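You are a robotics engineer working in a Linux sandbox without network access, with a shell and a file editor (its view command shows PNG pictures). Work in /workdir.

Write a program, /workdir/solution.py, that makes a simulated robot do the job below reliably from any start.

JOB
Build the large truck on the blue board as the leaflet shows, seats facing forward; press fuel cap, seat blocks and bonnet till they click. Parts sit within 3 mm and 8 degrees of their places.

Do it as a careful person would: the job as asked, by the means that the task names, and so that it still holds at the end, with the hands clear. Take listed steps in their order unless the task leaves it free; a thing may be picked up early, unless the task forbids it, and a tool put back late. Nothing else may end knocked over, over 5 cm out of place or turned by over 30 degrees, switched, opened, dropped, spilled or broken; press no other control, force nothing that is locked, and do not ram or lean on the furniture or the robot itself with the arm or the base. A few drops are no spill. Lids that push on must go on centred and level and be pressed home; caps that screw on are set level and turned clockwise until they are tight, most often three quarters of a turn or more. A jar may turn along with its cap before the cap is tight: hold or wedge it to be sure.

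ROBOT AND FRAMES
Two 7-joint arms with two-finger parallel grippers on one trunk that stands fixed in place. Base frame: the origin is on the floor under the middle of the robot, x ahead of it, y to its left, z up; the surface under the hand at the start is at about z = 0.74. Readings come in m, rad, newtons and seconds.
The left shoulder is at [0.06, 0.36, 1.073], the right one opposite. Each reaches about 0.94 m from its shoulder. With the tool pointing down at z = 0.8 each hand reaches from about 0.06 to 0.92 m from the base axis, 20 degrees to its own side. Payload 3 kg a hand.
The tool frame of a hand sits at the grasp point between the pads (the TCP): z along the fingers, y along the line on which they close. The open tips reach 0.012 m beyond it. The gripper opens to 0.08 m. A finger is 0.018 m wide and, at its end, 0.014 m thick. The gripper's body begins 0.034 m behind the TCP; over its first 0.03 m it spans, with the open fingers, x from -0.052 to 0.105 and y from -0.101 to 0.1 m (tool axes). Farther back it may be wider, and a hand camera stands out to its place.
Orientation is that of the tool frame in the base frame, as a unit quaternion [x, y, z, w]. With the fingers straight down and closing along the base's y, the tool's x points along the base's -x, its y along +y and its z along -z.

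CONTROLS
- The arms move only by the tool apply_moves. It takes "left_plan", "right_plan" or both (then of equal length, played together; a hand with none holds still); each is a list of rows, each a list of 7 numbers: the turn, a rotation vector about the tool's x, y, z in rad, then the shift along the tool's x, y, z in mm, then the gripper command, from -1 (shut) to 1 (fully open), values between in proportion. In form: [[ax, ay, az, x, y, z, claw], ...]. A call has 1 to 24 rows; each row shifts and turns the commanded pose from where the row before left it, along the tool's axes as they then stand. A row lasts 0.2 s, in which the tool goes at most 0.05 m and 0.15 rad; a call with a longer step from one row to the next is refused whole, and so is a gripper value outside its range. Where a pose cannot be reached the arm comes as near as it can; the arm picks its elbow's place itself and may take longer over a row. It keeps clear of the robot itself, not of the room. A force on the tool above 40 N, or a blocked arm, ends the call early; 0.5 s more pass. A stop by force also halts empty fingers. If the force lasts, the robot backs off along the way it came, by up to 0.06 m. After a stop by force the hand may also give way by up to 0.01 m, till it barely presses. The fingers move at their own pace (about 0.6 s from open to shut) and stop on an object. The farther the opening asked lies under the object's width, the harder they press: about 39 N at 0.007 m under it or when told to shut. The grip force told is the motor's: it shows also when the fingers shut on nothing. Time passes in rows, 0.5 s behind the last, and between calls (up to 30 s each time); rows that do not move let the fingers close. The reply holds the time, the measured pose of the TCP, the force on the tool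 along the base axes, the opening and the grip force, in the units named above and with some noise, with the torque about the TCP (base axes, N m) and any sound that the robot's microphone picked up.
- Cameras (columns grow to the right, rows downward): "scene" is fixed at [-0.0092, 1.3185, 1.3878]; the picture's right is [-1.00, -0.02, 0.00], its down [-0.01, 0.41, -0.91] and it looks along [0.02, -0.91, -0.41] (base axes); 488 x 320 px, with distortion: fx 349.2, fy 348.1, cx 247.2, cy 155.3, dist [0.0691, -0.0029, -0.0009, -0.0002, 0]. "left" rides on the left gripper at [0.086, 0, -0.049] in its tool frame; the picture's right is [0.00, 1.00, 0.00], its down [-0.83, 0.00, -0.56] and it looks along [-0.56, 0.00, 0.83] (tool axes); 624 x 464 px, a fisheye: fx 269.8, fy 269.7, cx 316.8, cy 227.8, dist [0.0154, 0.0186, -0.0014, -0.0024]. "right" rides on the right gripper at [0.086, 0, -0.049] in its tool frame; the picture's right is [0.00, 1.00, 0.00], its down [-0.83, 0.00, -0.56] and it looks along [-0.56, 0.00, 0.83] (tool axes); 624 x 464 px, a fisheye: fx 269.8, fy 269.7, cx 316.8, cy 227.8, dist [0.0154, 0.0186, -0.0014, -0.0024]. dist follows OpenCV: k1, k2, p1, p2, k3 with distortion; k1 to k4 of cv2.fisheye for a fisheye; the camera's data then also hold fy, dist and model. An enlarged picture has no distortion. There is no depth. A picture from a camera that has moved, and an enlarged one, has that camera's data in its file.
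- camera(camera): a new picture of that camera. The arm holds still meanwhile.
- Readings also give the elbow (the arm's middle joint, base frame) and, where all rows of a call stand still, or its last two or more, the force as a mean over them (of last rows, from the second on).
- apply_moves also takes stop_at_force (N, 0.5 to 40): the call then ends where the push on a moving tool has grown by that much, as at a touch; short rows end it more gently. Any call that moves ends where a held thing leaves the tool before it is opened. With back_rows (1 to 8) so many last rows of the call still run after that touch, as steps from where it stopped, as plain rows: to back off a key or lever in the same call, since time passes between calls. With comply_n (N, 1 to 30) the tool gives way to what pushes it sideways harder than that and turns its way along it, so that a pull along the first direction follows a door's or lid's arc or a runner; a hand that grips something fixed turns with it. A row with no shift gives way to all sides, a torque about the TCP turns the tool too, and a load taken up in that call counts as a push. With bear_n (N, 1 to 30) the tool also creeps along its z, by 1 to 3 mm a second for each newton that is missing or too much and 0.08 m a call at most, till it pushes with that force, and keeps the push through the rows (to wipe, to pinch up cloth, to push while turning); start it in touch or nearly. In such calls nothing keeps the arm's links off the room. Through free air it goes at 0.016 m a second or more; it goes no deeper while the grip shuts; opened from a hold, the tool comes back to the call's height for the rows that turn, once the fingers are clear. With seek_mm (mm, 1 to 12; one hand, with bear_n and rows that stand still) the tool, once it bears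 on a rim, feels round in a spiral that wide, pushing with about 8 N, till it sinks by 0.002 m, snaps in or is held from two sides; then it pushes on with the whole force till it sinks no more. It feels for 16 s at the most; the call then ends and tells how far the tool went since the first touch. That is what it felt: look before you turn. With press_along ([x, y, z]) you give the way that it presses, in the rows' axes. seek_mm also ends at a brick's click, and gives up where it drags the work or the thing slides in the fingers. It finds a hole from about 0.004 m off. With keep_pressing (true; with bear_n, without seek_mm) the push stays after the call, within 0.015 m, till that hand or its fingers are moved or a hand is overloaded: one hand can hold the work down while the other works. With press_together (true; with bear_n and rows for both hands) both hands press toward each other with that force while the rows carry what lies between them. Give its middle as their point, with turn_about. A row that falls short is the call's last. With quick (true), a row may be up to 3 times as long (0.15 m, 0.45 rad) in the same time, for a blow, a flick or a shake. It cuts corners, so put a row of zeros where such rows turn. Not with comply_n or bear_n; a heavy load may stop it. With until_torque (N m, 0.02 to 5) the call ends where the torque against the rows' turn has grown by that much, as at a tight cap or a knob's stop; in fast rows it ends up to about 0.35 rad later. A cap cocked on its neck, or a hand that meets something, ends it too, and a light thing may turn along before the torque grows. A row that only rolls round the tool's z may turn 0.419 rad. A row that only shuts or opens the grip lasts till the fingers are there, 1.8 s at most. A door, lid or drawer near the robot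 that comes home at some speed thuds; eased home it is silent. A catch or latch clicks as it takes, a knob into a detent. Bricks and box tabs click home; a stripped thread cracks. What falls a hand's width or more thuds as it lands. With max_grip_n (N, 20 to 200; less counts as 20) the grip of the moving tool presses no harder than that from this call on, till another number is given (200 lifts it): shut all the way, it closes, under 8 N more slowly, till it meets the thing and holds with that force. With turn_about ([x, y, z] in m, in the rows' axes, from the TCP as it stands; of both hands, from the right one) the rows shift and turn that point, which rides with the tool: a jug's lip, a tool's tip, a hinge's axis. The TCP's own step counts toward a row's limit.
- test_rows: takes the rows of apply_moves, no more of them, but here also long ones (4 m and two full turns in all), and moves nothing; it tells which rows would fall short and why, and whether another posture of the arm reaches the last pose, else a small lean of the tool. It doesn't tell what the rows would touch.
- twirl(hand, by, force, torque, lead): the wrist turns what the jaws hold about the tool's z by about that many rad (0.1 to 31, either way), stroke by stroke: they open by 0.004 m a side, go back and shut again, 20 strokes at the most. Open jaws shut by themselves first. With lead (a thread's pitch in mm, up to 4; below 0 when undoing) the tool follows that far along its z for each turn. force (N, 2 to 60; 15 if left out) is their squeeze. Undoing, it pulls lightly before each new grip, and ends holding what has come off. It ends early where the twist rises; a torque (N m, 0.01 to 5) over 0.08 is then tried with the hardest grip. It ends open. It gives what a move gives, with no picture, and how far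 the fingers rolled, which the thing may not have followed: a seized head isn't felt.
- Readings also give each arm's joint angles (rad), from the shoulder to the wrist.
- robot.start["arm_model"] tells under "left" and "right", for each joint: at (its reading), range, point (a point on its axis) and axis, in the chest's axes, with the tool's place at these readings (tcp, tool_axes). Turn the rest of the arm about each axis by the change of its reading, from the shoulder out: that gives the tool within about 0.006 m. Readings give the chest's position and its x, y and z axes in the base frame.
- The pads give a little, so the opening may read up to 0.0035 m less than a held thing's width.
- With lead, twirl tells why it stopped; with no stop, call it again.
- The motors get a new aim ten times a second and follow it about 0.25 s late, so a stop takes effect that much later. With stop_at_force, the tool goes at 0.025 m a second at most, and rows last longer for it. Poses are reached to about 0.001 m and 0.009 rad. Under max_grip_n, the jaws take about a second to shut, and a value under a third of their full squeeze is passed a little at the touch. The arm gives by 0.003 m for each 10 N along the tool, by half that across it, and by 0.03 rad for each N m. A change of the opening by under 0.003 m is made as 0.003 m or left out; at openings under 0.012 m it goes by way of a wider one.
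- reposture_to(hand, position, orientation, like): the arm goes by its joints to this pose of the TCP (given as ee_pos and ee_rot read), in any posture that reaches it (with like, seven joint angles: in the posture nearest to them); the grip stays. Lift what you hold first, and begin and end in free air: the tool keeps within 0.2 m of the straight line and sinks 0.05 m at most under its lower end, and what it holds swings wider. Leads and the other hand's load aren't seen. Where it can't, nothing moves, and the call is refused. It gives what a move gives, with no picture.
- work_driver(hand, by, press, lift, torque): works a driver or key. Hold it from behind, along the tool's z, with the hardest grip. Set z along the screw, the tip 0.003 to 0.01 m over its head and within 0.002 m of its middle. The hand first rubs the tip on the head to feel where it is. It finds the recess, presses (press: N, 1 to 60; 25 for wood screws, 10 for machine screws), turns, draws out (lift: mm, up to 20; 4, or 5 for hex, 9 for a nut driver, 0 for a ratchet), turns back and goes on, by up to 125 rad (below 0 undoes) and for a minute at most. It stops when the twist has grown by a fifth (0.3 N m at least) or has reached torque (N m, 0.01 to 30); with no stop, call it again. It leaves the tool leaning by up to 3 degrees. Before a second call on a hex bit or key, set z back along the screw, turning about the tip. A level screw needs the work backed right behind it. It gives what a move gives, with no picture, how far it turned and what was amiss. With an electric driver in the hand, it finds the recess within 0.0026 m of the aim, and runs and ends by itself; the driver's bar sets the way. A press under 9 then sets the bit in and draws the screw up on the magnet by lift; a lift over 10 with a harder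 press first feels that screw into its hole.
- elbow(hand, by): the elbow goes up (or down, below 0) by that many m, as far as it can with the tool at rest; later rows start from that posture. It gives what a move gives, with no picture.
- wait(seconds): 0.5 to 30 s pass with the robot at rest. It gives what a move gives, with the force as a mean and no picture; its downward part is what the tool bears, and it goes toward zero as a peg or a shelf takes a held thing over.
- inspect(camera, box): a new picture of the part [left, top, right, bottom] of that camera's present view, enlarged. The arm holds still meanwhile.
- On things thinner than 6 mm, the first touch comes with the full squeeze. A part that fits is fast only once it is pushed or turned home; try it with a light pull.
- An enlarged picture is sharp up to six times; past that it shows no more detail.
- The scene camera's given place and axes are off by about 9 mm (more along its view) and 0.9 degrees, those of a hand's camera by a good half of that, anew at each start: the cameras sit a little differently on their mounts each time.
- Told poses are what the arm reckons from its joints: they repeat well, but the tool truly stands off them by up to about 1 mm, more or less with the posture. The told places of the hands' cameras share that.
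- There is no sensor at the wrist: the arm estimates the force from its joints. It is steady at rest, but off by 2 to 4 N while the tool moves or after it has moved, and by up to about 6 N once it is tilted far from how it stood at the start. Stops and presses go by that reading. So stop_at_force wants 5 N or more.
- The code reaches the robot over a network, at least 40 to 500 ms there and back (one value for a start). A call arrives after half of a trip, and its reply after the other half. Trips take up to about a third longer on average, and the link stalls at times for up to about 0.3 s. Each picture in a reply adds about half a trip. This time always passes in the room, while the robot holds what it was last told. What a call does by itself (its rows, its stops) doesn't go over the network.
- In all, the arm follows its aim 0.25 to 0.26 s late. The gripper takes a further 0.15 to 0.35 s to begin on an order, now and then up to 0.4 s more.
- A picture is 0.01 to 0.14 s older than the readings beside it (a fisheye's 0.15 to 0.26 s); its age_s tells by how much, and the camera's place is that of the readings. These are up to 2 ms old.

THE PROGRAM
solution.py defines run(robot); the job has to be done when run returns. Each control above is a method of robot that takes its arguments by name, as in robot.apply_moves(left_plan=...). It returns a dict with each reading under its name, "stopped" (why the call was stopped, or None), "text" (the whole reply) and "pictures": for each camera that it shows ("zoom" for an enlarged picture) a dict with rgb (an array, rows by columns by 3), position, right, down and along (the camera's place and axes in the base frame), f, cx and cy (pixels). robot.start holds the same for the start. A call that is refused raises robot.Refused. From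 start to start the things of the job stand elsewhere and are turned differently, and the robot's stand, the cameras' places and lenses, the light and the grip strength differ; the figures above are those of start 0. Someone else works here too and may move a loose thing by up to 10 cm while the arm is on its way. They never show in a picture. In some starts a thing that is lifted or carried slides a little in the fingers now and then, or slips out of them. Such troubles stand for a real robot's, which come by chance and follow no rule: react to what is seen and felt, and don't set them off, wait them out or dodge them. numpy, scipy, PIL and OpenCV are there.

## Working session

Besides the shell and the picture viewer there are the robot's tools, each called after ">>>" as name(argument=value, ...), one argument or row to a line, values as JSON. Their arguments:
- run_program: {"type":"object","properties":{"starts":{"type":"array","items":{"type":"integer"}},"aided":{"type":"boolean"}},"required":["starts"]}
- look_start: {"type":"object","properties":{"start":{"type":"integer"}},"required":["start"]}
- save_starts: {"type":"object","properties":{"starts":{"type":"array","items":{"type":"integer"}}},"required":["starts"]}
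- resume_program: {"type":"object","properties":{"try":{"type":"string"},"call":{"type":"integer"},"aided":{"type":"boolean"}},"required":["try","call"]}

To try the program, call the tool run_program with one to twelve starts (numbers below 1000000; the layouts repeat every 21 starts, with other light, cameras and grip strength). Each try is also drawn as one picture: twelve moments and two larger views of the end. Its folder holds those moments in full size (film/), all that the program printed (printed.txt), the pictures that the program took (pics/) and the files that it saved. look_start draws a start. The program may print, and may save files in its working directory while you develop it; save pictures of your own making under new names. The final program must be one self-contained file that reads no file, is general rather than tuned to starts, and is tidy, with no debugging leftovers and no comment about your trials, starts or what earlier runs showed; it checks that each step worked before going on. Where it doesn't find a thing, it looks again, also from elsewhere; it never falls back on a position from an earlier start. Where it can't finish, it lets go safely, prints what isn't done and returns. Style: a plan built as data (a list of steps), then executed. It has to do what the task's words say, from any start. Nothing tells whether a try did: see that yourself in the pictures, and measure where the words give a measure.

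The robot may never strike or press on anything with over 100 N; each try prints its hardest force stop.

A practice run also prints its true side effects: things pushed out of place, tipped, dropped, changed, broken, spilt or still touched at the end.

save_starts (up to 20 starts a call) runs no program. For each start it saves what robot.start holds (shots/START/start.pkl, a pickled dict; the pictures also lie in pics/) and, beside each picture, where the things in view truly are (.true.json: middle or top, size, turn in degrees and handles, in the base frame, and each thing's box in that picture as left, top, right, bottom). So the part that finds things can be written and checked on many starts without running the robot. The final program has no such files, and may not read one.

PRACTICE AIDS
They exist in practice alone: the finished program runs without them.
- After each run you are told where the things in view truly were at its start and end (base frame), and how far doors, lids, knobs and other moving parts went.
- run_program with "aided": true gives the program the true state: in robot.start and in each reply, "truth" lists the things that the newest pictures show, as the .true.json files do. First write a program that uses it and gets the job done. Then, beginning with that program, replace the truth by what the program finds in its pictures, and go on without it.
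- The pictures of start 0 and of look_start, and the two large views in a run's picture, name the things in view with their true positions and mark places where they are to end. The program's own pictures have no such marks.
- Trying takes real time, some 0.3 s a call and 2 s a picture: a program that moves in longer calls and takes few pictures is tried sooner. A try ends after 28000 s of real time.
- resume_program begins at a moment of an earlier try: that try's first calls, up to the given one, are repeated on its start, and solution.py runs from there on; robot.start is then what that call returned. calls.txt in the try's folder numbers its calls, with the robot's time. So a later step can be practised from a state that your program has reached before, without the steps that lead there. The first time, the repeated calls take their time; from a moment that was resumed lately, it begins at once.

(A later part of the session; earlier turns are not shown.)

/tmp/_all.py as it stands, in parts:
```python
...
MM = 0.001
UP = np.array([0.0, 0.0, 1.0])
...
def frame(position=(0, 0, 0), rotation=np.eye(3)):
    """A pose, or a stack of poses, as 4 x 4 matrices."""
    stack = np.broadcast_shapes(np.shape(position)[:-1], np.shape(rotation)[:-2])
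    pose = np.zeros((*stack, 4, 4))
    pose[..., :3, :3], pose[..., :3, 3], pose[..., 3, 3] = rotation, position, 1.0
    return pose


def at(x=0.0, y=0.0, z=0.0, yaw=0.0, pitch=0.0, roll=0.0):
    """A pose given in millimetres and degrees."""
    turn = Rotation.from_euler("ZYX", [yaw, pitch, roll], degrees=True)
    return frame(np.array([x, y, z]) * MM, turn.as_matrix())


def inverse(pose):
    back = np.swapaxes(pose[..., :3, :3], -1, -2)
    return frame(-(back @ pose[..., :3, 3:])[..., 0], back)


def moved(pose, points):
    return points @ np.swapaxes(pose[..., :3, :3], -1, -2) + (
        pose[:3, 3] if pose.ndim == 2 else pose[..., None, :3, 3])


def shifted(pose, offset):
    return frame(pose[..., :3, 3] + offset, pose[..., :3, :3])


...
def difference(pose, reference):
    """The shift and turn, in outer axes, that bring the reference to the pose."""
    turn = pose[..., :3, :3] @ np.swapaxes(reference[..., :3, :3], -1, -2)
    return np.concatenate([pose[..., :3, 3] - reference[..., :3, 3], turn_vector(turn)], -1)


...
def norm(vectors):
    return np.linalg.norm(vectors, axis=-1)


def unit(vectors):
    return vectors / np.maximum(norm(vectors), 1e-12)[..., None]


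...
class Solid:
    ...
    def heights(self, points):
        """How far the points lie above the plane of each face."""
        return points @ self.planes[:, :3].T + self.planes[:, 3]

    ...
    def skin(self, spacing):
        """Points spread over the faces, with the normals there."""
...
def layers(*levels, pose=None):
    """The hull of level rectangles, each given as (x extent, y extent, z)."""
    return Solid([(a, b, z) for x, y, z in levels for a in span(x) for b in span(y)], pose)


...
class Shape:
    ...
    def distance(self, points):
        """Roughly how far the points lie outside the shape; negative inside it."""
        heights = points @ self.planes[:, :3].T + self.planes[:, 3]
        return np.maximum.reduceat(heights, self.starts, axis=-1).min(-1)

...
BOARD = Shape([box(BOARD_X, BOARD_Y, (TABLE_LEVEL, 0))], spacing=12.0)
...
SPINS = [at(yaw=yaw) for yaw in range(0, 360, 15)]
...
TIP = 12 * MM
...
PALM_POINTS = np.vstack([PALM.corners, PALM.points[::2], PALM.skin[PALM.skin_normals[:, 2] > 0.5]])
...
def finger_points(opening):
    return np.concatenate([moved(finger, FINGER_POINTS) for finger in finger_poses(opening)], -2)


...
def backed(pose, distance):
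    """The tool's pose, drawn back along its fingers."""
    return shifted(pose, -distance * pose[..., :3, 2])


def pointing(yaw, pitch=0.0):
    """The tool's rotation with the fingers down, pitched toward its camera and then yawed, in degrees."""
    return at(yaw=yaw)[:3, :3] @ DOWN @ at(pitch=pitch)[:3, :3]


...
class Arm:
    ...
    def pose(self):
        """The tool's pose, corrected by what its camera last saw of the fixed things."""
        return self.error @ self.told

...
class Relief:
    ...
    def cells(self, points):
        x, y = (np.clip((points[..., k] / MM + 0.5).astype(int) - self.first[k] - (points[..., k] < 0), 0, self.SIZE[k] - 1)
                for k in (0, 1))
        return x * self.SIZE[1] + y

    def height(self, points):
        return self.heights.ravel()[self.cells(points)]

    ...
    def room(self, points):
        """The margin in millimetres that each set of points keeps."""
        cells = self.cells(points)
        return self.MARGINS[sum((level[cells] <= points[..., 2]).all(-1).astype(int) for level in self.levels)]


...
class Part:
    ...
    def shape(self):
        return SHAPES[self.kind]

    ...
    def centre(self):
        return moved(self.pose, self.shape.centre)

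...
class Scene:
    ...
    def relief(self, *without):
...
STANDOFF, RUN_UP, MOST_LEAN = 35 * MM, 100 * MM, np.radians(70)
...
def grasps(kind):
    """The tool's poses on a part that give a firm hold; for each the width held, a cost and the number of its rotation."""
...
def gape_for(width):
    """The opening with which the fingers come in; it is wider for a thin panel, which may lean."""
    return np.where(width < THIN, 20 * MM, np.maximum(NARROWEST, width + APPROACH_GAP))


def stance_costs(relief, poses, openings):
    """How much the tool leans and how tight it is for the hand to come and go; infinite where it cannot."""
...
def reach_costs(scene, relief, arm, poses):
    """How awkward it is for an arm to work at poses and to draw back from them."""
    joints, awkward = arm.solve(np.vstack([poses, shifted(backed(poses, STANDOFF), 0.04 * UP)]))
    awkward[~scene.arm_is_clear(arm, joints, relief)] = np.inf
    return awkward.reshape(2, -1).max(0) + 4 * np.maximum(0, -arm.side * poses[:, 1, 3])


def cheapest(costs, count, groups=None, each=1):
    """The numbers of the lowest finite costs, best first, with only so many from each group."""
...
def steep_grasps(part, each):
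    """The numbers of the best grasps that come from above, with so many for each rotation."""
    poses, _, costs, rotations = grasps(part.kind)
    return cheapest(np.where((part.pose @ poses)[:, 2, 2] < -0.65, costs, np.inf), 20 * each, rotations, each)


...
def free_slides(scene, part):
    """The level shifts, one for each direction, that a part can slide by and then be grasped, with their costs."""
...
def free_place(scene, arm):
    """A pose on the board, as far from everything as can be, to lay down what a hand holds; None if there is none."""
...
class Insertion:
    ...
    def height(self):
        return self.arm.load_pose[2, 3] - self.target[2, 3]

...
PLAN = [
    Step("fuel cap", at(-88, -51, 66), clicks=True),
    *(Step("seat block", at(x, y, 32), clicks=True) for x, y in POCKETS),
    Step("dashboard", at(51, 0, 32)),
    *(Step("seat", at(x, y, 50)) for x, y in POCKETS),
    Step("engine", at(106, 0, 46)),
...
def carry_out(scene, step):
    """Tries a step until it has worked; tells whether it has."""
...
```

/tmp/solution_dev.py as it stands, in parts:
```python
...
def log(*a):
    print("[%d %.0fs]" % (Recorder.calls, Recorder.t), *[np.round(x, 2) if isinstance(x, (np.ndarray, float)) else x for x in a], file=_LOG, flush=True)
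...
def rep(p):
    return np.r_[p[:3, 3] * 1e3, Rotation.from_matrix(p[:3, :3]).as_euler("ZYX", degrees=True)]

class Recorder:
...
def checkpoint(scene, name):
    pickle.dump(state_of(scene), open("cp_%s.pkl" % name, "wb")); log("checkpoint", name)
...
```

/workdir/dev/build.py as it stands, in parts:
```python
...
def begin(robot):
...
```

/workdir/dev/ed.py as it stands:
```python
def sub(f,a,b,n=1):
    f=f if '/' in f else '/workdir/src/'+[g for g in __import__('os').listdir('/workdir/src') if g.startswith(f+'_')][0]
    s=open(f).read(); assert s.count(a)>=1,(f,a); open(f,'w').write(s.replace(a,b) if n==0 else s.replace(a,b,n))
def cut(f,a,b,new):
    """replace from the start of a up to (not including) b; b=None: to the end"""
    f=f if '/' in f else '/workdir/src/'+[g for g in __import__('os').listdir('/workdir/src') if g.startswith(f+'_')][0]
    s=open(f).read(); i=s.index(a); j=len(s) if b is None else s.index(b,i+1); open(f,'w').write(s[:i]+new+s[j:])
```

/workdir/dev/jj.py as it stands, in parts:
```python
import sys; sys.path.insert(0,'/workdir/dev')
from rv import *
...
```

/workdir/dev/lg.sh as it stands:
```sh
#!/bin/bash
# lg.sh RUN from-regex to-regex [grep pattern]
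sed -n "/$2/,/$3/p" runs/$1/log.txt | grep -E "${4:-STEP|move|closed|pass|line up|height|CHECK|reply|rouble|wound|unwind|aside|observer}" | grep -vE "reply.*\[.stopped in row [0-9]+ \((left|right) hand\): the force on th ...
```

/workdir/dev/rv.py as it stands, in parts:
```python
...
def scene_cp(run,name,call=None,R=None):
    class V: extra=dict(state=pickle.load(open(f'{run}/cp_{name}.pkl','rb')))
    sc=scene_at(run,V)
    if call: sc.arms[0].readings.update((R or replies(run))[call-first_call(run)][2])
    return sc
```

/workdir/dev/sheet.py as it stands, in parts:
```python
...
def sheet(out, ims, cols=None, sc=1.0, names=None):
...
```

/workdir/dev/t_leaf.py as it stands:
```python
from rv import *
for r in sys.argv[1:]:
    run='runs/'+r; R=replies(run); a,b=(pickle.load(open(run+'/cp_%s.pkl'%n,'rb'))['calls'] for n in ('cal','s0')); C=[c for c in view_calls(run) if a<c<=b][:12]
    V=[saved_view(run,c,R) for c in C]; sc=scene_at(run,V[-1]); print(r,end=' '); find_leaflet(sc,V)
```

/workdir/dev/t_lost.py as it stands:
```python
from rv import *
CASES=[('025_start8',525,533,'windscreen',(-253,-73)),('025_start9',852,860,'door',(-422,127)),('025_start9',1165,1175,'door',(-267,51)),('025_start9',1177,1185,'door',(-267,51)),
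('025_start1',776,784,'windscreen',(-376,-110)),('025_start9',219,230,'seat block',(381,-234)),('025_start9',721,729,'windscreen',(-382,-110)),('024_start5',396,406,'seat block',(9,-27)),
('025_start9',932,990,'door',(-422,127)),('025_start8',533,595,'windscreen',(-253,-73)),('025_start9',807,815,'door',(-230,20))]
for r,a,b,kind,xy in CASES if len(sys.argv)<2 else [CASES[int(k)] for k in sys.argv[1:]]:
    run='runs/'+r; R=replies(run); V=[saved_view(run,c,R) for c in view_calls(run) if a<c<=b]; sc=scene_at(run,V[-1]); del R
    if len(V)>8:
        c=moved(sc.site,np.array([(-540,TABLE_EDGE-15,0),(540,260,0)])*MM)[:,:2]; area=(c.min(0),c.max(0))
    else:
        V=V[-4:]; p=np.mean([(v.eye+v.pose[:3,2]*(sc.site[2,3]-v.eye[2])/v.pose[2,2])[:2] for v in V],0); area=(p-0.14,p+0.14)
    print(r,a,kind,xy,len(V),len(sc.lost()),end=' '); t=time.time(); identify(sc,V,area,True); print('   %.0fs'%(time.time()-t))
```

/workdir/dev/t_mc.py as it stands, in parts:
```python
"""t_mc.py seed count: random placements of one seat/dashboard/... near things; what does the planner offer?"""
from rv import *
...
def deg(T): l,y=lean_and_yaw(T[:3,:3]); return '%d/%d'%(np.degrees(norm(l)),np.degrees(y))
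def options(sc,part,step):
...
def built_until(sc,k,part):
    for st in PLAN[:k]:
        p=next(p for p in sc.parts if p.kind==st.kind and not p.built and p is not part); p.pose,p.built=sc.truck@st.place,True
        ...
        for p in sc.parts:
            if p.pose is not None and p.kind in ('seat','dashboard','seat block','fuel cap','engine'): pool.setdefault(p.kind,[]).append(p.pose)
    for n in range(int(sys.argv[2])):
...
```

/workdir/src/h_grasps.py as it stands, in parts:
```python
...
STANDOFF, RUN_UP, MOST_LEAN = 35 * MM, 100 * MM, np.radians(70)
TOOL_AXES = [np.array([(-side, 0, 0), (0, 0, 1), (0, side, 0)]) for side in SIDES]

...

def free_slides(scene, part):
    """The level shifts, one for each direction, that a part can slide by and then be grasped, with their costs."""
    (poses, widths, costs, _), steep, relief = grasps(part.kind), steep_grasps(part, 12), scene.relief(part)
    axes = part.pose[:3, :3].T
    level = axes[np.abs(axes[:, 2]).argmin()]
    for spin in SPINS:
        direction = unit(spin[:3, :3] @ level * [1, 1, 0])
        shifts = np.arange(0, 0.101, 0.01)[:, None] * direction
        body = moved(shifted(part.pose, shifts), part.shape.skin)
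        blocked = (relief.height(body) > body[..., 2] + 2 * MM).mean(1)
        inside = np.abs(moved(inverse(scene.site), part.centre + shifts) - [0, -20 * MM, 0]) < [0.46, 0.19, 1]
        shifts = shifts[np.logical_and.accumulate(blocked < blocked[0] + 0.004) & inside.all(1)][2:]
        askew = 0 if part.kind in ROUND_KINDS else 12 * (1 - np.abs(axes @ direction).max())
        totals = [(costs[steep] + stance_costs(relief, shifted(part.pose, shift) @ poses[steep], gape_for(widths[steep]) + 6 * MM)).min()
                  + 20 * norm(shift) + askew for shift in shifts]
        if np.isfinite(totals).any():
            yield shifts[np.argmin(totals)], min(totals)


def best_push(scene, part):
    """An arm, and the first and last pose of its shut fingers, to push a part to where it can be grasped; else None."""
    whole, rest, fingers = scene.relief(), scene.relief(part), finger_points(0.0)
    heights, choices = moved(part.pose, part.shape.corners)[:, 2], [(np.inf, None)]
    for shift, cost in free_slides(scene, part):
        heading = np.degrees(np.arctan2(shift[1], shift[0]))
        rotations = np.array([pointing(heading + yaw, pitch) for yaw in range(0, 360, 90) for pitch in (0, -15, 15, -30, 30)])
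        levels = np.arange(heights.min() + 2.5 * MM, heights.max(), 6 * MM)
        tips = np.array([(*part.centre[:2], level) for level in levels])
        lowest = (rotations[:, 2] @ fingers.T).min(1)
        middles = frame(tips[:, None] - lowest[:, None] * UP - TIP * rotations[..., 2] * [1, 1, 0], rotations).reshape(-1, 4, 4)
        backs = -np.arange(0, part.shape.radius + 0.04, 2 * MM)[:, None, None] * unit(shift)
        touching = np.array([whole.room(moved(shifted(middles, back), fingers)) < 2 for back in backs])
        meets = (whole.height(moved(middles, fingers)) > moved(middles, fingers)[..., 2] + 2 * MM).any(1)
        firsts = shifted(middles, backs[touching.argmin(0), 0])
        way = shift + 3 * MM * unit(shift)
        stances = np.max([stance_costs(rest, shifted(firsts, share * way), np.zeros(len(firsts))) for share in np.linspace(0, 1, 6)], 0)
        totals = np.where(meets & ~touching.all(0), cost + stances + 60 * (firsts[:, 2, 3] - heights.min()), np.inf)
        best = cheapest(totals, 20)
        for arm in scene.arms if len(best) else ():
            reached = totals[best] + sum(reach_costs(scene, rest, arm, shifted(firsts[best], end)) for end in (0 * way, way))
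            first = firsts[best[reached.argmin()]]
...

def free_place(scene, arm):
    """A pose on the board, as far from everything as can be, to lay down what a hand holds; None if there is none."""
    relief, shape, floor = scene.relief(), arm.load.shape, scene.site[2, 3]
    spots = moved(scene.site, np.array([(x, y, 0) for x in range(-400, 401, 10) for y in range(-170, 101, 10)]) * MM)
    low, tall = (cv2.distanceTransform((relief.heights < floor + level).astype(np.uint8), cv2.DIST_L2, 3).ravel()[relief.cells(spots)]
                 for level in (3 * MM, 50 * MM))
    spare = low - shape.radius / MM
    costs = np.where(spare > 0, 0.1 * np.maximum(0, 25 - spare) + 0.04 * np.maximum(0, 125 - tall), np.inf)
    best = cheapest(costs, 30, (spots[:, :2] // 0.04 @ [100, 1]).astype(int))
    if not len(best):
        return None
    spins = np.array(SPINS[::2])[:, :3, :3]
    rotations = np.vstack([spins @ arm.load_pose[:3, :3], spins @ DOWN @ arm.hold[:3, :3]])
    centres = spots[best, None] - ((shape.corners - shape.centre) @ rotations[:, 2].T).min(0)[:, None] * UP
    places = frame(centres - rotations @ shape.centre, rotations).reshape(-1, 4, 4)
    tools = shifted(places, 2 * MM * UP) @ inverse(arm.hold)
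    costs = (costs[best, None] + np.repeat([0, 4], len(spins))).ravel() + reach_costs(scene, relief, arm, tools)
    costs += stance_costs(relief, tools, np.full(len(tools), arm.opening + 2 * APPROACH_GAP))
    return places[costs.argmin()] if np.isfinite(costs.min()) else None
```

```bash
cd /workdir; export OMP_NUM_THREADS=1 OPENBLAS_NUM_THREADS=1; cat > /tmp/d2.py <<'E'
import sys; sys.path.insert(0,'/workdir/dev')
from t_mc import *
for kind,k,T in (('fuel cap',0,at(72,89,0)),('fuel cap',0,at(-388,-190,0)),('fuel cap',0,at(-356,-73,0)),('fuel cap',0,at(-162,15,0)),('seat block',4,at(-203,38,0,yaw=-45))):
    sc=scene_cp('runs/023_start2','s0'); part=[p for p in sc.parts if p.kind==kind][-1]; built_until(sc,k,part)
    for p in sc.parts:
        if p.kind in ('seat','dashboard') or (p.kind=='seat block' and not p.built): p.pose=None
    part.pose=sc.site@T; poses,widths,costs,rot=grasps(kind); rel=sc.relief(part); P=part.pose@poses
    lean=np.degrees(np.arccos(-P[:,2,2].clip(-1,1)))
    fr=np.min([rel.room(moved(backed(P,w),finger_points(gape_for(widths)))) for w in (0,.012,.024)],0); pr=np.min([rel.room(moved(backed(P,w),PALM_POINTS)) for w in (0,STANDOFF)],0)
    print(kind,rep(T)[:2],options(sc,part,PLAN[k]))
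    for l in range(0,75,15):
        m=np.abs(lean-l)<3; print('  lean',l,m.sum(),'fingers ok',(fr[m]>=1).sum(),'palm ok',(pr[m]>=4).sum(),'both',((fr[m]>=1)&(pr[m]>=4)).sum())
    print('  slides',[( (s*1e3).round()[:2].tolist(),round(c,1)) for s,c in free_slides(sc,part)][:8])
E
python3 /tmp/d2.py; cat /tmp/real.txt | tail -1
```

```text
fuel cap [72. 89.] move
  lean 0 792 fingers ok 124 palm ok 0 both 0
  lean 15 1344 fingers ok 118 palm ok 36 both 17
  lean 30 1272 fingers ok 66 palm ok 71 both 18
  lean 45 1104 fingers ok 40 palm ok 0 both 0
  lean 60 1152 fingers ok 68 palm ok 0 both 0
  slides [([71.0, -71.0], np.float64(4.6)), ([68.0, 18.0], np.float64(5.7)), ([78.0, 45.0], np.float64(6.1)), ([71.0, 71.0], np.float64(6.3))]
fuel cap [-388. -190.] NONE
  lean 0 792 fingers ok 202 palm ok 23 both 17
  lean 15 1344 fingers ok 136 palm ok 151 both 72
  lean 30 1272 fingers ok 92 palm ok 225 both 62
  lean 45 1104 fingers ok 40 palm ok 145 both 16
  lean 60 1152 fingers ok 70 palm ok 0 both 0
  slides [([71.0, 71.0], np.float64(3.8)), ([40.0, 69.0], np.float64(3.4)), ([18.0, 68.0], np.float64(4.0)), ([0.0, 70.0], np.float64(3.2)), ([-15.0, 58.0], np.float64(3.0))]
fuel cap [-356.  -73.] NONE
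  lean 0 792 fingers ok 64 palm ok 0 both 0
  lean 15 1344 fingers ok 30 palm ok 0 both 0
  lean 30 1272 fingers ok 16 palm ok 0 both 0
  lean 45 1104 fingers ok 8 palm ok 0 both 0
  lean 60 1152 fingers ok 0 palm ok 0 both 0
  slides []
fuel cap [-162.   15.] NONE
  lean 0 792 fingers ok 14 palm ok 0 both 0
  lean 15 1344 fingers ok 14 palm ok 0 both 0
  lean 30 1272 fingers ok 6 palm ok 0 both 0
  lean 45 1104 fingers ok 2 palm ok 0 both 0
  lean 60 1152 fingers ok 4 palm ok 0 both 0
  slides []
seat block [-203.   38.] NONE
  lean 0 256 fingers ok 72 palm ok 0 both 0
  lean 15 560 fingers ok 106 palm ok 0 both 0
  lean 30 508 fingers ok 26 palm ok 0 both 0
  lean 45 460 fingers ok 2 palm ok 0 both 0
  lean 60 376 fingers ok 0 palm ok 0 both 0
  slides [([64.0, -64.0], np.float64(5.7)), ([87.0, -50.0], np.float64(5.7))]
025_start9 . . . . seat block:['grip'] . . . . .
```

```bash
cd /workdir
cat > dev/main_push.py <<'E'
import warnings; warnings.filterwarnings("ignore", "Gimbal")
_any = any_grip
FORCE = {"dashboard": 1, "seat": 2}
def any_grip(scene, part, ignored=None):
    return None if FORCE.get(part.kind) else _any(scene, part, ignored)
_best = best_move
def best_move(scene, part, targets):
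    return None if FORCE.get(part.kind) else _best(scene, part, targets)
_push = push
def push(scene, part, *a):
    FORCE[part.kind] -= 1
    _push(scene, part, *a)
def run(robot):
    scene = begin(robot)
    scene.leaflet = scene.site @ at(-70, 195, -5)
    k = 0
    try:
        for k, step in enumerate(PLAN):
            if k < sum(p.built for p in scene.parts): continue
            log("=== STEP", k, step.kind)
            if not carry_out(scene, step): print("FAILED step", k); break
            checkpoint(scene, "s%d" % (k + 1))
            if k >= 9: break
    except Exception as e:
        print(k, repr(e)); log(traceback.format_exc())
    print("%d built, t %.0f real %.0f cpu %.0f" % (sum(p.built for p in scene.parts), Recorder.t, time.time() - _T0, time.process_time()))
E
python3 dev/build.py dev/main_push.py runs/025_start7/cp_s5.pkl
```

```text
resume at call 217
2494 lines
```

>>> resume_program(
  try="025_start7",
  call=217,
)

```text
start 7: the program ran to its end; ended at 1448 s after 321 calls; force stops 0; side effects: none; picture: runs/026_start7/film.png
truly, at the start (base frame, m): black dashboard middle [0.588, 0.142, 0.772], turned -172.0 degrees; green truck seat middle [0.364, -0.139, 0.76], turned -71.0 degrees; green truck seat middle [0.383, 0.262, 0.768], turned -106.0 degrees; green truck seat middle [0.273, -0.184, 0.765], turned 69.0 degrees; green truck seat middle [0.417, -0.279, 0.767], turned 15.0 degrees; grey engine block middle [0.608, -0.36, 0.752], turned 96.0 degrees; truck windscreen middle [0.355, 0.297, 0.773], turned -90.0 degrees; cab back panel middle [0.355, 0.209, 0.774], turned -90.0 degrees; cab door panel middle [0.55, 0.27, 0.781], turned -90.0 degrees; cab door panel middle [0.55, 0.16, 0.781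], turned -90.0 degrees; cab door panel middle [0.485, 0.27, 0.781], turned -90.0 degrees; cab door panel middle [0.485, 0.16, 0.781], turned -90.0 degrees; cab roof middle [0.346, -0.468, 0.756], turned -73.0 degrees; large spare tyre middle [0.557, -0.451, 0.755], turned 110.0 degrees; red fuel cap middle [0.251, -0.323, 0.747], turned -137.0 degrees; slotted seat block middle [0.381, -0.347, 0.754], turned -179.0 degrees
truly, at the end (base frame, m): black dashboard middle [0.465, -0.129, 0.804], turned -89.0 degrees; green truck seat middle [0.492, -0.095, 0.813], turned -89.0 degrees; green truck seat middle [0.492, -0.047, 0.813], turned -89.0 degrees; green truck seat middle [0.436, -0.047, 0.813], turned -90.0 degrees; green truck seat middle [0.436, -0.095, 0.813], turned -90.0 degrees; grey engine block middle [0.608, -0.36, 0.752], turned 96.0 degrees; truck windscreen middle [0.355, 0.297, 0.773], turned -90.0 degrees; cab back panel middle [0.355, 0.209, 0.774], turned -90.0 degrees; cab door panel middle [0.55, 0.27, 0.781], turned -90.0 degrees; cab door panel middle [0.55, 0.16, 0.781], turned -90.0 degrees; cab door panel middle [0.485, 0.27, 0.781], turned -90.0 degrees; cab door panel middle [0.485, 0.16, 0.781], turned -90.0 degrees; cab roof middle [0.346, -0.468, 0.756], turned -73.0 degrees; large spare tyre middle [0.557, -0.451, 0.755], turned 110.0 degrees; red fuel cap middle [0.413, 0.003, 0.818], turned -123.0 degrees; slotted seat block middle [0.436, -0.047, 0.786], turned -89.0 degrees
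seat: the seat was not where it had been
10 built, t 1448 real 1192 cpu 202
```

```bash
cd /workdir; W=150 dev/lg.sh 026_start7 "STEP 5 " "ZZZ" "STEP\|push\|identify\|Trouble\|move\|aside\|CHECK\|reply" | head -60
```

```text
(no output)
```

```bash
cd /workdir; cat dev/lg.sh; grep -a "STEP\|push\|identify\|Trouble\|move\|aside\|CHECK\|reply" runs/026_start7/log.txt | cut -c1-170 | head -60
```

```text
#!/bin/bash
# lg.sh RUN from-regex to-regex [grep pattern]
sed -n "/$2/,/$3/p" runs/$1/log.txt | grep -E "${4:-STEP|move|closed|pass|line up|height|CHECK|reply|rouble|wound|unwind|aside|observer}" | grep -vE "reply.*\[.stopped in row [0-9]+ \((left|right) hand\): the force on the tool changed" | sed -E 's/\[ +/[/g; s/ +/ /g; s/ [0-9]+s\]/]/; s/., .stopped in row [0-9]+ \((left|right) hand\): the force on the tool changed.*//; s/the (left|right) tool went since the first touch/went/; s/stopped in row [0-9]+ \((left|right) hand\)//; s/\. / /g; s/([0-9]\.[0-9])[0-9]+ /\1 /g; s/array//g' | uniq | cut -c1-${W:-150}
[217 0s] === STEP 5 dashboard
[221 586s] push dashboard left [-286.38  133.29   27.79  -97.45  -15.   -180.  ] [ -4.35 -32.71   0.  ]
[237 636s] identify dashboard True 0.46 [-222.97  112.17    0.24  -77.75   -0.25   -0.2 ]
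[241 661s] aside dashboard left 16.02 4.82 [  -1.    4.   46.  -78.   -0. -180.]
[267 737s] move 5.86 [('left', 16, array([  -1.,    0.,   48.,  -90.,   -0., -180.]))]
[292 808s]   reply left [0.  0.7 0.6] ["stopped in row 11 (left hand): the force on the tool changed by as much as was asked; the commanded pose now lies on the row's lin
[297 813s] CHECK dashboard 0.32 0.32 543 [ 0.39  0.15 -0.26  0.41 -0.36  6.15]
[297 813s] === STEP 6 seat
[301 825s] push seat left [  20.72 -109.17   22.29   99.5   -15.    180.  ] [  3.75 -22.69   0.  ]
[318 872s] identify seat True 0.48 [ 71.39 -97.54  14.81 -86.33 -89.91  95.72]
[323 896s] push seat left [  20.7  -109.27   22.12   99.43  -15.    180.  ] [  3.72 -22.7    0.  ]
[344 952s] identify seat True 0.49 [ 71.34 -97.53  14.74  60.56 -89.91 -51.16]
[349 980s] move 16.07 [('right', 32, array([ 19.,   0.,  10.,  -0.,  30., 180.])), ('left', 32, array([-18.,   0.,  37.,   0., -45., 180.]))]
[383 1065s]   reply left [-2.3  0.1 -0.2] ["stopped in row 12 (left hand): the force on the tool changed by as much as was asked; the commanded pose now lies on the row's
[389 1072s] CHECK seat 0.36 0.36 730 [-0.15  0.03  0.23  2.17 -0.54  2.7 ]
[389 1072s] === STEP 7 seat
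[392 1079s] Trouble the seat was not where it had been 
[401 1096s] identify seat True 0.49 [192.53 -42.52  14.77 159.13 -89.86 -53.66]
[407 1125s] move 5.39 [('left', 32, array([  7.,   0.,   6., 180.,  90.,   0.])), ('right', 7, array([-12.,   0.,  36.,  90.,   0., 180.]))]
[442 1222s]   reply right [2.2 0.6 2. ] ["stopped in row 12 (right hand): the force on the tool changed by as much as was asked; the commanded pose now lies on the row's 
[448 1231s] CHECK seat 0.27 0.27 550 [ 0.15  0.26  0.25  1.89 -2.18  0.69]
[448 1231s] === STEP 8 seat
[452 1242s] move 5.82 [('left', 9, array([ 14., -12.,   4.,  60.,   0., -90.])), ('right', 7, array([-12.,   6.,  40.,  90.,  15., 180.]))]
[490 1348s]   reply right [ 0.5 -0.7  1.9] ["stopped in row 11 (right hand): the force on the tool changed by as much as was asked; the commanded pose now lies on the row
[496 1356s] CHECK seat 0.21 0.21 763 [-0.04 -0.1   0.28  3.06  0.38 -0.99]
[496 1356s] === STEP 9 seat
[500 1365s] move 5.9 [('right', 9, array([ 14., -12.,   4.,  60.,   0., -90.])), ('left', 7, array([-12.,   6.,  40.,  90.,  15., 180.]))]
[532 1440s]   reply left [0.6 0.3 1.1] ["stopped in row 11 (left hand): the force on the tool changed by as much as was asked; the commanded pose now lies on the row's li
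[538 1448s] CHECK seat 0.34 0.35 609 [ 0.04  0.4   0.27  5.07 -2.36 -3.05]
```

```bash
cd /workdir; export OMP_NUM_THREADS=1; python3 dev/rp.py runs/026_start7 222 230 | sed 's/ [a-z]* joints allow.*z of:\[[^]]*\]//' | cut -c1-220; python3 dev/rp.py runs/026_start7 302 311 | sed 's/ [a-z]* joints allow.*z of:\[[^]]*\]//' | cut -c1-220; grep -a "joint\|refit" runs/026_start7/log.txt | sed -n '1,3p;11,14p' | cut -c1-200
```

```text
222 apply_m l t595.3 n1 p[583.5 142.  901.3] lean14.9 yaw-180.0 F[-1.  1.  2.] o0.0 
223 apply_m l t600.9 n23 p[598.7 200.8 846.3] lean15.0 yaw-7.5 F[-1.  1.  0.] o0.0 
224 apply_m l t602.6 n4 p[597.6 202.2 816.4] lean15.4 yaw-7.6 F[-1.  1.  1.] o0.0 
225 apply_m l t605.3 n9 p[598.1 200.4 771.7] lean15.0 yaw-7.6 F[-1. -1. -2.] o0.0 stop_at_force=8.0
226 apply_m l t607.9 n9 p[593.9 168.  771.5] lean15.0 yaw-7.6 F[ 0.  1. -2.] o0.0 stop_at_force=8.0
227 apply_m l t609.0 n1 p[594.6 174.4 771.6] lean15.0 yaw-7.6 F[ 0.  0. -2.] o0.0 
228 apply_m l t610.7 n4 p[594.3 174.3 816.7] lean15.0 yaw-7.6 F[-1. -0. -2.] o0.0 
229 apply_m l t615.2 n17 p[638.8 100.5 918.2] lean19.9 yaw-90.1 F[ 0.  1. -5.] o0.0 
230 inspect l
302 apply_m l t836.6 n1 p[ 322.3 -202.8  838.6] lean19.6 yaw-90.6 F[ 1.  1. -3.] o1.0 
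303 apply_m l t840.4 n14 p[ 355.7 -104.7  817.1] lean15.1 yaw-170.5 F[-1. -0. -2.] o1.0 
304 apply_m l t842.1 n4 p[ 357.3 -104.6  788.4] lean14.6 yaw-170.8 F[ 0.  0. -2.] o1.0 
305 apply_m l t844.0 n5 p[ 356.4 -104.1  766.1] lean15.1 yaw-170.7 F[ 0.  0. -2.] o1.0 stop_at_force=8.0
306 apply_m l t846.0 n6 p[ 360.3 -128.5  765.8] lean14.6 yaw-170.8 F[-1.  2. -2.] o1.0 stop_at_force=8.0
307 apply_m l t847.1 n1 p[ 359.1 -122.8  766. ] lean14.8 yaw-170.8 F[ 0.  1. -1.] o1.0 
308 apply_m l t848.8 n4 p[ 359.1 -122.4  805.4] lean14.6 yaw-170.8 F[ 0.  1. -3.] o1.0 
309 apply_m l t850.8 n4 p[ 360.4 -106.1  919.1] lean20.0 yaw-179.9 F[-1. -0. -3.] o1.0 
310 inspect l
311 apply_m l t859.1 n24 p[ 407.7  561.5 1040.7] lean3.6 yaw-6.0 F[ 0. -0. -2.] o1.0 
[219 580s] refit dashboard 0.45 [-0.43 -1.23 -1.07 -0.3  10.76 -1.29]
[221 586s] refit dashboard 0.38 [-0.08  1.21  0.64  4.69  6.23 -2.22]
[221 586s]   joint 0.41 [-0.08  1.18  0.52  4.06  3.05 -1.88] [-226.46  115.4    -0.45  -82.45   -0.33   -0.21]
[267 737s]   joint 0.54 [ -0.15  -1.58   0.66 -28.45  20.36  43.29] [ 245.35 -116.53   -0.09  144.2     0.16    0.26]
[274 757s] refit dashboard 0.55 [-0.28  0.21 -1.07  1.45  0.29 -0.44]
[274 757s]   joint 0.53 [ 0.11 -0.11 -0.22 -1.84 -2.5   0.1 ] [ 245.47 -116.43   -0.31  144.2     0.17    0.08]
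[299 821s] refit seat 0.6 [ -0.11  -0.82  -0.09 -17.92  -2.5   -2.05]
```

```bash
cd /workdir; export OMP_NUM_THREADS=1 OPENBLAS_NUM_THREADS=1; sed -n 120,264p src/a_geometry.py
```

```text
            middle = face.mean(0)
            first = unit(np.cross(plane[:3], np.eye(3)[np.abs(plane[:3]).argmin()]))
            axes = np.array([first, np.cross(plane[:3], first)])
            reach = np.floor(np.abs((face - middle) @ axes.T).max(0) / spacing)
            grid = np.meshgrid(*[np.arange(-n, n + 1) * spacing for n in reach])
            points = middle + np.stack(grid, -1).reshape(-1, 2) @ axes
            points = points[self.heights(points).max(1) < 1e-7]
            yield np.hstack([points, np.tile(plane[:3], (len(points), 1))])


def span(extent):
    """An interval, given by its ends or by its half width."""
    return (-extent, extent) if np.isscalar(extent) else tuple(sorted(extent))


def box(x, y, z, bevel=0.0, pose=None):
    spans = np.array([span(x), span(y), span(z)], float)
    corners = np.array(list(itertools.product(*spans)))
    inward = np.sign(spans.mean(1) - corners) * bevel
    return Solid(np.vstack([corners + inward * (1 - axis) for axis in np.eye(3)]), pose)


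def layers(*levels, pose=None):
    """The hull of level rectangles, each given as (x extent, y extent, z)."""
    return Solid([(a, b, z) for x, y, z in levels for a in span(x) for b in span(y)], pose)


def lathe(*rings, pose=None, sides=24):
    """The hull of level circles, each given as (radius, z)."""
    angles = np.arange(sides) * 2 * np.pi / sides
    return Solid([(r * np.cos(a), r * np.sin(a), z) for r, z in rings for a in angles], pose)


def pierced(x, y, z, holes, pose=None):
    """A box with upright rectangular holes right through it, as a list of boxes."""
    holes = [(span(a), span(b)) for a, b in holes]
    cuts = sorted({*span(x), *(end for hole, _ in holes for end in hole)})
    pieces = []
    for strip in zip(cuts, cuts[1:]):
        gaps = [end for a, b in holes if a[0] < np.mean(strip) < a[1] for end in b]
        ends = sorted([*span(y), *gaps])
        pieces += [box(strip, side, z, pose=pose) for side in zip(ends[::2], ends[1::2])]
    return pieces


def outline(corners, normal, closed=True):
    """Edges that are drawn on a face; corners in millimetres."""
    corners, normal = np.asarray(corners, float) * MM, np.asarray(normal, float)
    ends = np.roll(corners, -1, 0)
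    return [(a, b, normal, normal) for a, b in list(zip(corners, ends))[:None if closed else -1]]


def circle(radius, z, up=1):
    angles = np.arange(24) * np.pi / 12
    return outline([(radius * np.cos(a), radius * np.sin(a), z) for a in angles], (0, 0, up))


class Shape:
    """A union of solids, with sample points on its edges and on its faces."""

    def __init__(self, solids, marks=(), spacing=2.0, colour=None):
        self.solids, self.colour = solids, colour
        self.planes = np.vstack([solid.planes for solid in solids])
        self.starts = np.cumsum([0] + [len(solid.planes) for solid in solids[:-1]])
        self.corners = np.vstack([solid.corners for solid in solids])
        self.low, self.high = self.corners.min(0), self.corners.max(0)
        self.centre = (self.low + self.high) / 2
        self.radius = norm(self.corners - self.centre).max()
        samples = self.sample([e for solid in solids for e in solid.edges()], spacing * MM)
        samples = samples[self.is_crease(samples)]
        if marks:
            samples = np.vstack([samples, self.sample(marks, spacing * MM)])
        self.points, self.tangents, self.side_a, self.side_b = np.split(samples, 4, axis=1)
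        bend = (self.side_a * self.side_b).sum(1)
        self.drawn = bend > 0.9999
        self.rounded = (bend > 0.9) & ~self.drawn
        skin = np.vstack([face for solid in solids for face in solid.skin(1.5 * spacing * MM)])
        skin = skin[self.distance(skin[:, :3] + 0.2 * MM * skin[:, 3:]) > 0]
        self.skin, self.skin_normals = skin[:, :3], skin[:, 3:]
        self.hull_points = np.vstack([self.corners[ConvexHull(self.corners).vertices], self.points[::3]])

    @staticmethod
    def sample(edges, spacing):
        rows = []
        for start, end, side_a, side_b in edges:
            count = max(1, round(norm(end - start) / spacing))
            rows += [np.r_[start + (end - start) * (k + 0.5) / count, unit(end - start), side_a, side_b]
                     for k in range(count)]
        return np.array(rows)

    def is_crease(self, samples):
        """Tells true edges of the union from seams and from edges that lie inside it."""
        point, _, side_a, side_b = np.split(samples, 4, axis=1)
        cosine = (side_a * side_b).sum(1, keepdims=True)
        beyond_a, beyond_b = unit(side_a - cosine * side_b), unit(side_b - cosine * side_a)
        probes = (beyond_a - 0.1 * side_b, beyond_b - 0.1 * side_a, side_a + side_b)
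        a, b, outside = (self.distance(point + 0.05 * MM * probe) < 0 for probe in probes)
        return np.where(outside, a ^ b, ~a & ~b)

    def distance(self, points):
        """Roughly how far the points lie outside the shape; negative inside it."""
        heights = points @ self.planes[:, :3].T + self.planes[:, 3]
        return np.maximum.reduceat(heights, self.starts, axis=-1).min(-1)

    def edges_facing(self, eye, among=True):
        """The numbers of the edge samples that show from a point."""
        sight = unit(eye - self.points)
        facing_a, facing_b = (sight * self.side_a).sum(1), (sight * self.side_b).sum(1)
        shows = np.where(self.rounded, facing_a * facing_b <= 0, np.maximum(facing_a, facing_b) > 0.03)
        index = np.flatnonzero(shows & (np.abs((sight * self.tangents).sum(1)) < 0.95) & among)
        return index[self.drawn[index] | ~self.hides(self.points[index] + 0.3 * MM * sight[index], eye, -0.03 * MM)]

    def raster(self, pose):
        """The underside and top over whole millimetres of the level plane, and their first cell."""
        corners = moved(pose, self.corners)[:, :2] / MM
        first = np.floor(corners.min(0)).astype(int)
        under = np.full(np.ceil(corners.max(0)).astype(int) - first + 1, np.inf)
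        top = -under
        for solid in self.solids:
            corners = moved(pose, solid.corners)[:, :2] / MM
            low, high = np.floor(corners.min(0)).astype(int), np.ceil(corners.max(0)).astype(int) + 1
            planes = solid.planes @ inverse(pose)
            rise = np.where(np.abs(planes[:, 2]) < 1e-6, 1e-6, planes[:, 2])
            xs, ys = (np.arange(a, b)[:, None] * MM for a, b in zip(low, high))
            levels = -((xs * planes[:, 0])[:, None] + ys * planes[:, 1] + planes[:, 3] - 1e-5) / rise
            lower, upper = levels[..., rise < 0].max(-1), levels[..., rise > 0].min(-1)
            window = tuple(slice(a, b) for a, b in zip(low - first, high - first))
            under[window] = np.minimum(under[window], np.where(lower <= upper, lower, np.inf))
            top[window] = np.maximum(top[window], np.where(lower <= upper, upper, -np.inf))
        return under, top, first

    def hides(self, points, eye, margin):
        """Whether the shape, grown by a margin, stands between the points and the eye."""
        sight = eye - points
        nearest = np.clip(((self.centre - points) * sight).sum(1) / (sight * sight).sum(1), 0, 1)
        hidden = norm(points + nearest[:, None] * sight - self.centre) < self.radius + abs(margin)
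        if hidden.any():
            planes = self.planes.astype(np.float32)
            near = points[hidden].astype(np.float32) @ planes[:, :3].T + (planes[:, 3] - margin)
            fall = near - (planes[:, :3] @ eye.astype(np.float32) + (planes[:, 3] - margin))
            crossing = near / np.where(np.abs(fall) < 1e-9, np.float32(1e-9), fall)
            enters = np.maximum.reduceat(np.where(fall > -1e-9, crossing, 0), self.starts, axis=1)
            leaves = np.minimum.reduceat(np.where(fall > -1e-9, 1, crossing), self.starts, axis=1)
            hidden[hidden] = (np.maximum(enters, 0) < np.minimum(leaves, 1)).any(1)
        return hidden
```

```bash
cd /workdir; export OMP_NUM_THREADS=1 OPENBLAS_NUM_THREADS=1; PYTHONPATH=dev python3 - <<'E'
from ed import *
cut('h','def free_slides(','def free_place(','''def free_slides(scene, part):
    """The level shifts, one for each direction, that a part can slide by and then be grasped, with their costs."""
    (poses, widths, costs, _), steep, relief = grasps(part.kind), steep_grasps(part, 12), scene.relief(part)
    level = part.pose[:3, np.abs(part.pose[2, :3]).argmin()]
    openings = gape_for(widths[steep]) + 6 * MM
    for spin in SPINS:
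        shifts = np.arange(0, 0.101, 0.01)[:, None] * unit(spin[:3, :3] @ level * [1, 1, 0])
        body = moved(shifted(part.pose, shifts), part.shape.skin)
        blocked = (relief.height(body) > body[..., 2] + 2 * MM).mean(1)
        outside = BOARD.distance(moved(inverse(scene.site), np.r_[part.centre[:2], scene.site[2, 3]] + shifts))
        shifts = shifts[np.logical_and.accumulate(blocked < blocked[0] + 0.004) & (outside < max(5 * MM, outside[0]))][2:]
        totals = [(costs[steep] + stance_costs(relief, shifted(part.pose, shift) @ poses[steep], openings)).min() + 20 * norm(shift)
                  for shift in shifts]
        if np.isfinite(totals).any():
            yield shifts[np.argmin(totals)], min(totals)


def first_touch(part, tools, direction):
    """How far the shut fingers go from some poses until they meet a part, and how badly they would push it there."""
    every = max(1, len(part.shape.skin) // 1000)
    points, normals = moved(part.pose, part.shape.skin[::every]), part.shape.skin_normals[::every] @ part.pose[:3, :3].T
    falls = (direction @ tools[:, :3, :3] @ SHUT_TIPS.planes[:, :3].T)[:, None]
    crossing = SHUT_TIPS.heights(moved(inverse(tools), points)) / np.where(np.abs(falls) < 1e-6, 1e-6, falls)
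    enters, leaves = np.where(falls > -1e-6, crossing, -1).max(-1), np.where(falls > -1e-6, 1, crossing).min(-1)
    ways = np.where(enters < leaves, enters, np.inf)
    patch = ways <= ways.min(1, keepdims=True) + 2.5 * MM
    patch = patch / patch.sum(1, keepdims=True)
    facing, aside = unit(patch @ normals * [1, 1, 0]) @ -direction, (patch @ points - points.mean(0)) @ np.cross(UP, direction)
    return ways.min(1), 30 * (1 - facing) + (aside / (4 * MM)) ** 2


def best_push(scene, part):
    """An arm, and the first and last pose of its shut fingers, to push a part to where it can be grasped; else None."""
    whole, rest, fingers = scene.relief(), scene.relief(part), finger_points(0.0)
    body, choices = moved(part.pose, part.shape.skin), [(np.inf, None)]
    floor, top = body[:, 2].min(), body[:, 2].max()
    tips = np.array([(*body.mean(0)[:2], level) for level in np.arange(floor + 2 * MM, max(top - 2 * MM, floor + 3 * MM), 4 * MM)])
    for shift, cost in free_slides(scene, part):
        direction, heading = unit(shift), np.degrees(np.arctan2(shift[1], shift[0]))
        rotations = np.array([pointing(heading + yaw, pitch) for yaw in range(0, 360, 90) for pitch in (0, -15, 15, -30, 30)])
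        lowest = TIP * rotations[..., 2] * [1, 1, 0] + (rotations[:, 2] @ fingers.T).min(1)[:, None] * UP
        middles = frame(tips[:, None] - lowest, rotations).reshape(-1, 4, 4)
        backs = -np.arange(0, part.shape.radius + 0.04, 2 * MM)[:, None] * direction
        firsts = shifted(middles, backs[np.argmax([whole.room(moved(shifted(middles, back), fingers)) >= 2 for back in backs], 0)])
        run_ups, totals = first_touch(part, firsts, direction)
        usable = (run_ups > 0) & (run_ups < 0.03)
        firsts, ways = firsts[usable], shift + run_ups[usable, None] * direction
        totals = cost + totals[usable] + 60 * (firsts[:, 2, 3] - floor)
        totals += np.max([stance_costs(rest, shifted(firsts, share * ways), 0 * totals) for share in np.linspace(0, 1, 6)], 0)
        best = cheapest(totals, 20)
        for arm in scene.arms if len(best) else ():
            ends = firsts[best], shifted(firsts[best], ways[best])
            reached = totals[best] + sum(reach_costs(scene, rest, arm, poses) for poses in ends)
            choices.append((reached.min(), (arm, *(poses[reached.argmin()] for poses in ends))))
    log("best push", min(choice[0] for choice in choices))  #dev
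    return min(choices, key=lambda choice: choice[0])[1]


''')
sub('h','''TOOL_AXES =''','''SHUT_TIPS = layers((8, 13.5, 10), (9.5, 25, -21))
TOOL_AXES =''')
E
cat > /tmp/d3.py <<'E'
import sys; sys.path.insert(0,'/workdir/dev')
from t_mc import *
ims=[]
def show(sc,part):
    p=best_push(sc,part)
    hh=sc.relief().heights-0.74; rel=sc.relief(); i,j=divmod(int(rel.cells(part.centre)),1400)
    im=cv2.applyColorMap((np.clip(hh/0.1,0,1)**0.6*255).astype(np.uint8),cv2.COLORMAP_VIRIDIS)[...,::-1].copy()
    if p:
        print(part.kind,p[0].hand,deg(p[1]),round((p[1][2,3]-sc.site[2,3])*1e3),(difference(p[2],p[1])[:2]*1e3).round())
        F=finger_points(0.0); F=F[F[:,2]>0]
        for T,c in ((p[1],(255,0,0)),(p[2],(255,255,255))): im.reshape(-1,3)[rel.cells(moved(T,F))]=c
    ims.append(cv2.resize(np.ascontiguousarray(im[i-100:i+100,j-100:j+100][::-1,::-1]),None,fx=1.7,fy=1.7))
for r in ('025_start7','025_start9','025_start1'):
    sc=scene_cp('runs/'+r,'s5')
    if sc.leaflet is None: sc.leaflet=sc.site@at(-70,195,-5)
    for part in sc.parts:
        if part.kind in ('dashboard','seat') and part.pose is not None: show(sc,part)
sheet('/tmp/a.png',ims)
E
python3 /tmp/d3.py
```

```text
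best push 6.18
seat right 15/-74 33 [-53. -14.]
best push 6.51
seat left 15/-170 32 [  4. -26.]
best push 5.69
seat left 0/-21 35 [ 9. 24.]
best push 19.59
seat right 0/0 35 [-83.  -0.]
best push 6.11
dashboard left 0/-172 46 [  6. -42.]
best push 6.05
seat right 15/-59 40 [-22. -13.]
best push 8.68
seat left 0/-171 39 [27.  4.]
best push 7.57
seat left 0/-74 38 [ 15. -56.]
best push 3.58
seat left 15/-93 23 [ 3. 45.]
best push 5.58
dashboard left 14/9 48 [-25.  -4.]
best push 7.52
seat left 15/-4 11 [ -3. -36.]
best push 5.62
seat left 0/-102 38 [27. -6.]
best push 16.96
seat right 30/101 36 [  7. -33.]
best push inf
best push 6.57
dashboard left 15/-91 60 [ -1. -32.]
```

View /tmp/a.png

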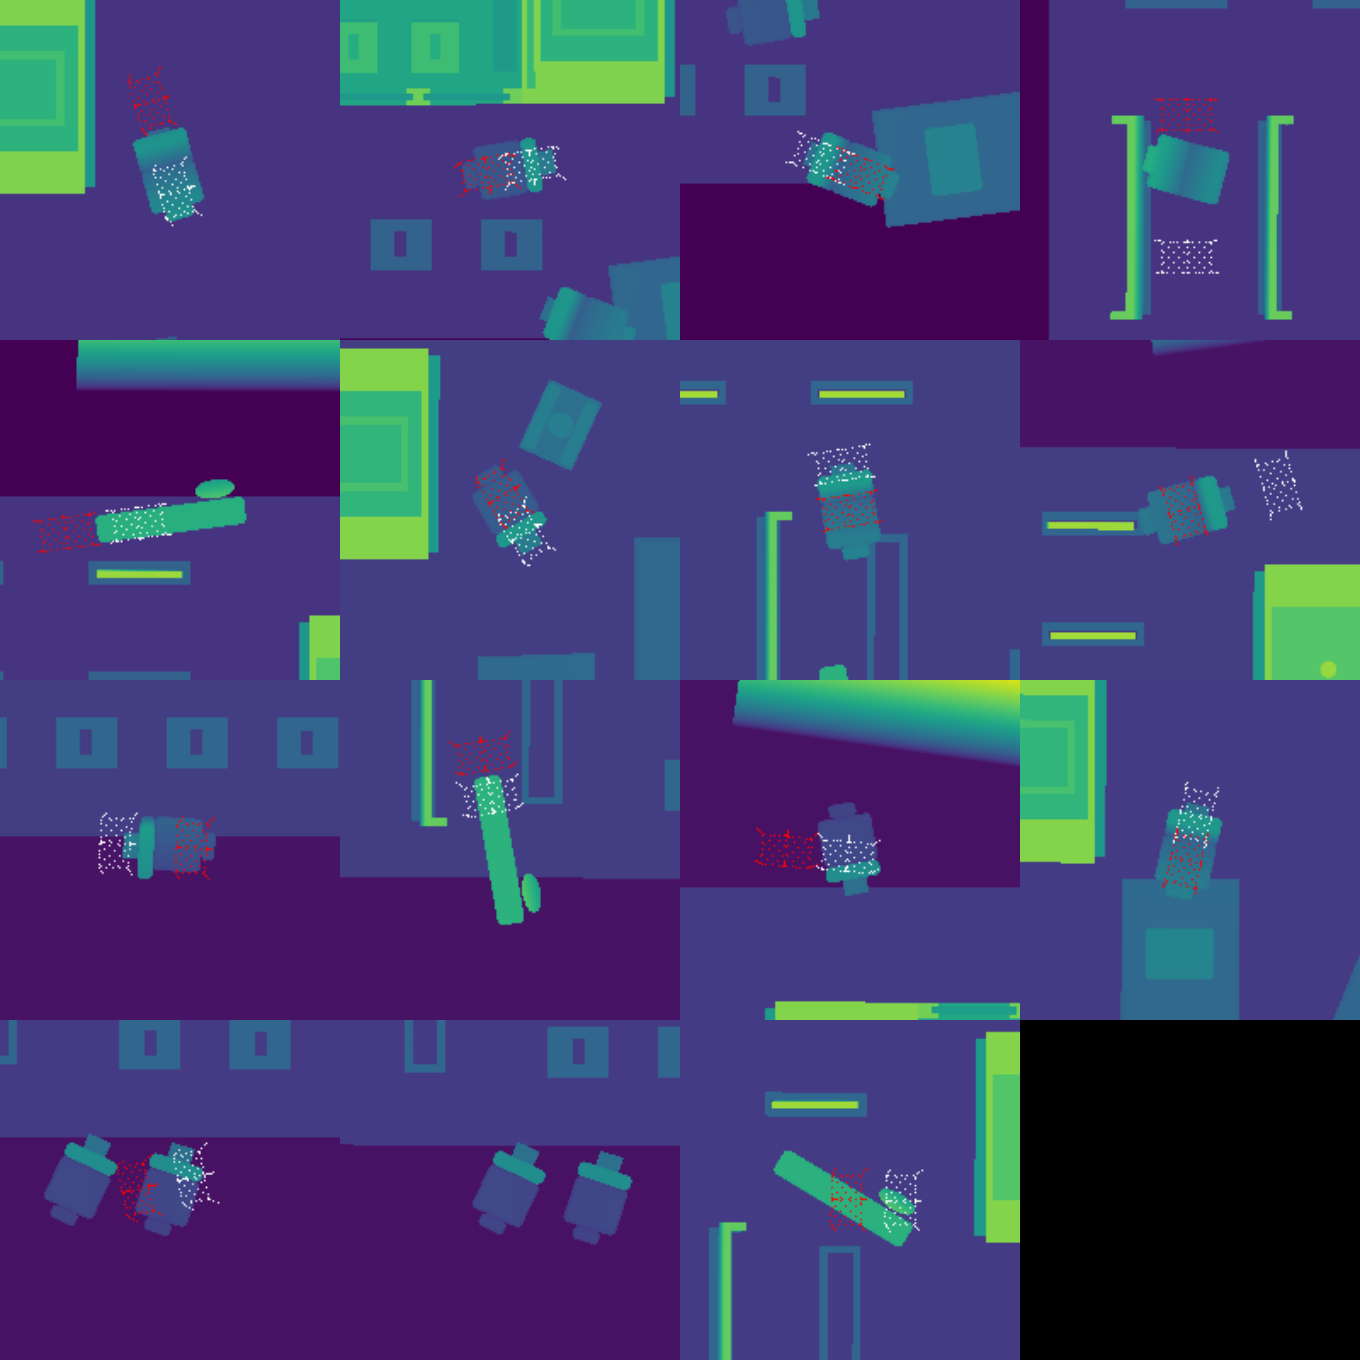

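```bash
cd /workdir; export OMP_NUM_THREADS=1 OPENBLAS_NUM_THREADS=1; PYTHONPATH=dev python3 - <<'E'
from ed import *
sub('h','''    floor, top = body[:, 2].min(), body[:, 2].max()
    tips = np.array([(*body.mean(0)[:2], level) for level in np.arange(floor + 2 * MM, max(top - 2 * MM, floor + 3 * MM), 4 * MM)])
''','''    floor, top = np.percentile(body[:, 2], (0, 90))
    tips = np.array([(*body.mean(0)[:2], level) for level in np.arange(floor + 2 * MM, max(top - 3 * MM, floor + 3 * MM), 4 * MM)])
''')
E
sed -i 's/if k >= 9: break/if k >= 6: break/' dev/main_push.py; python3 dev/build.py dev/main_push.py runs/025_start7/cp_s5.pkl
```

```text
resume at call 217
2508 lines
```

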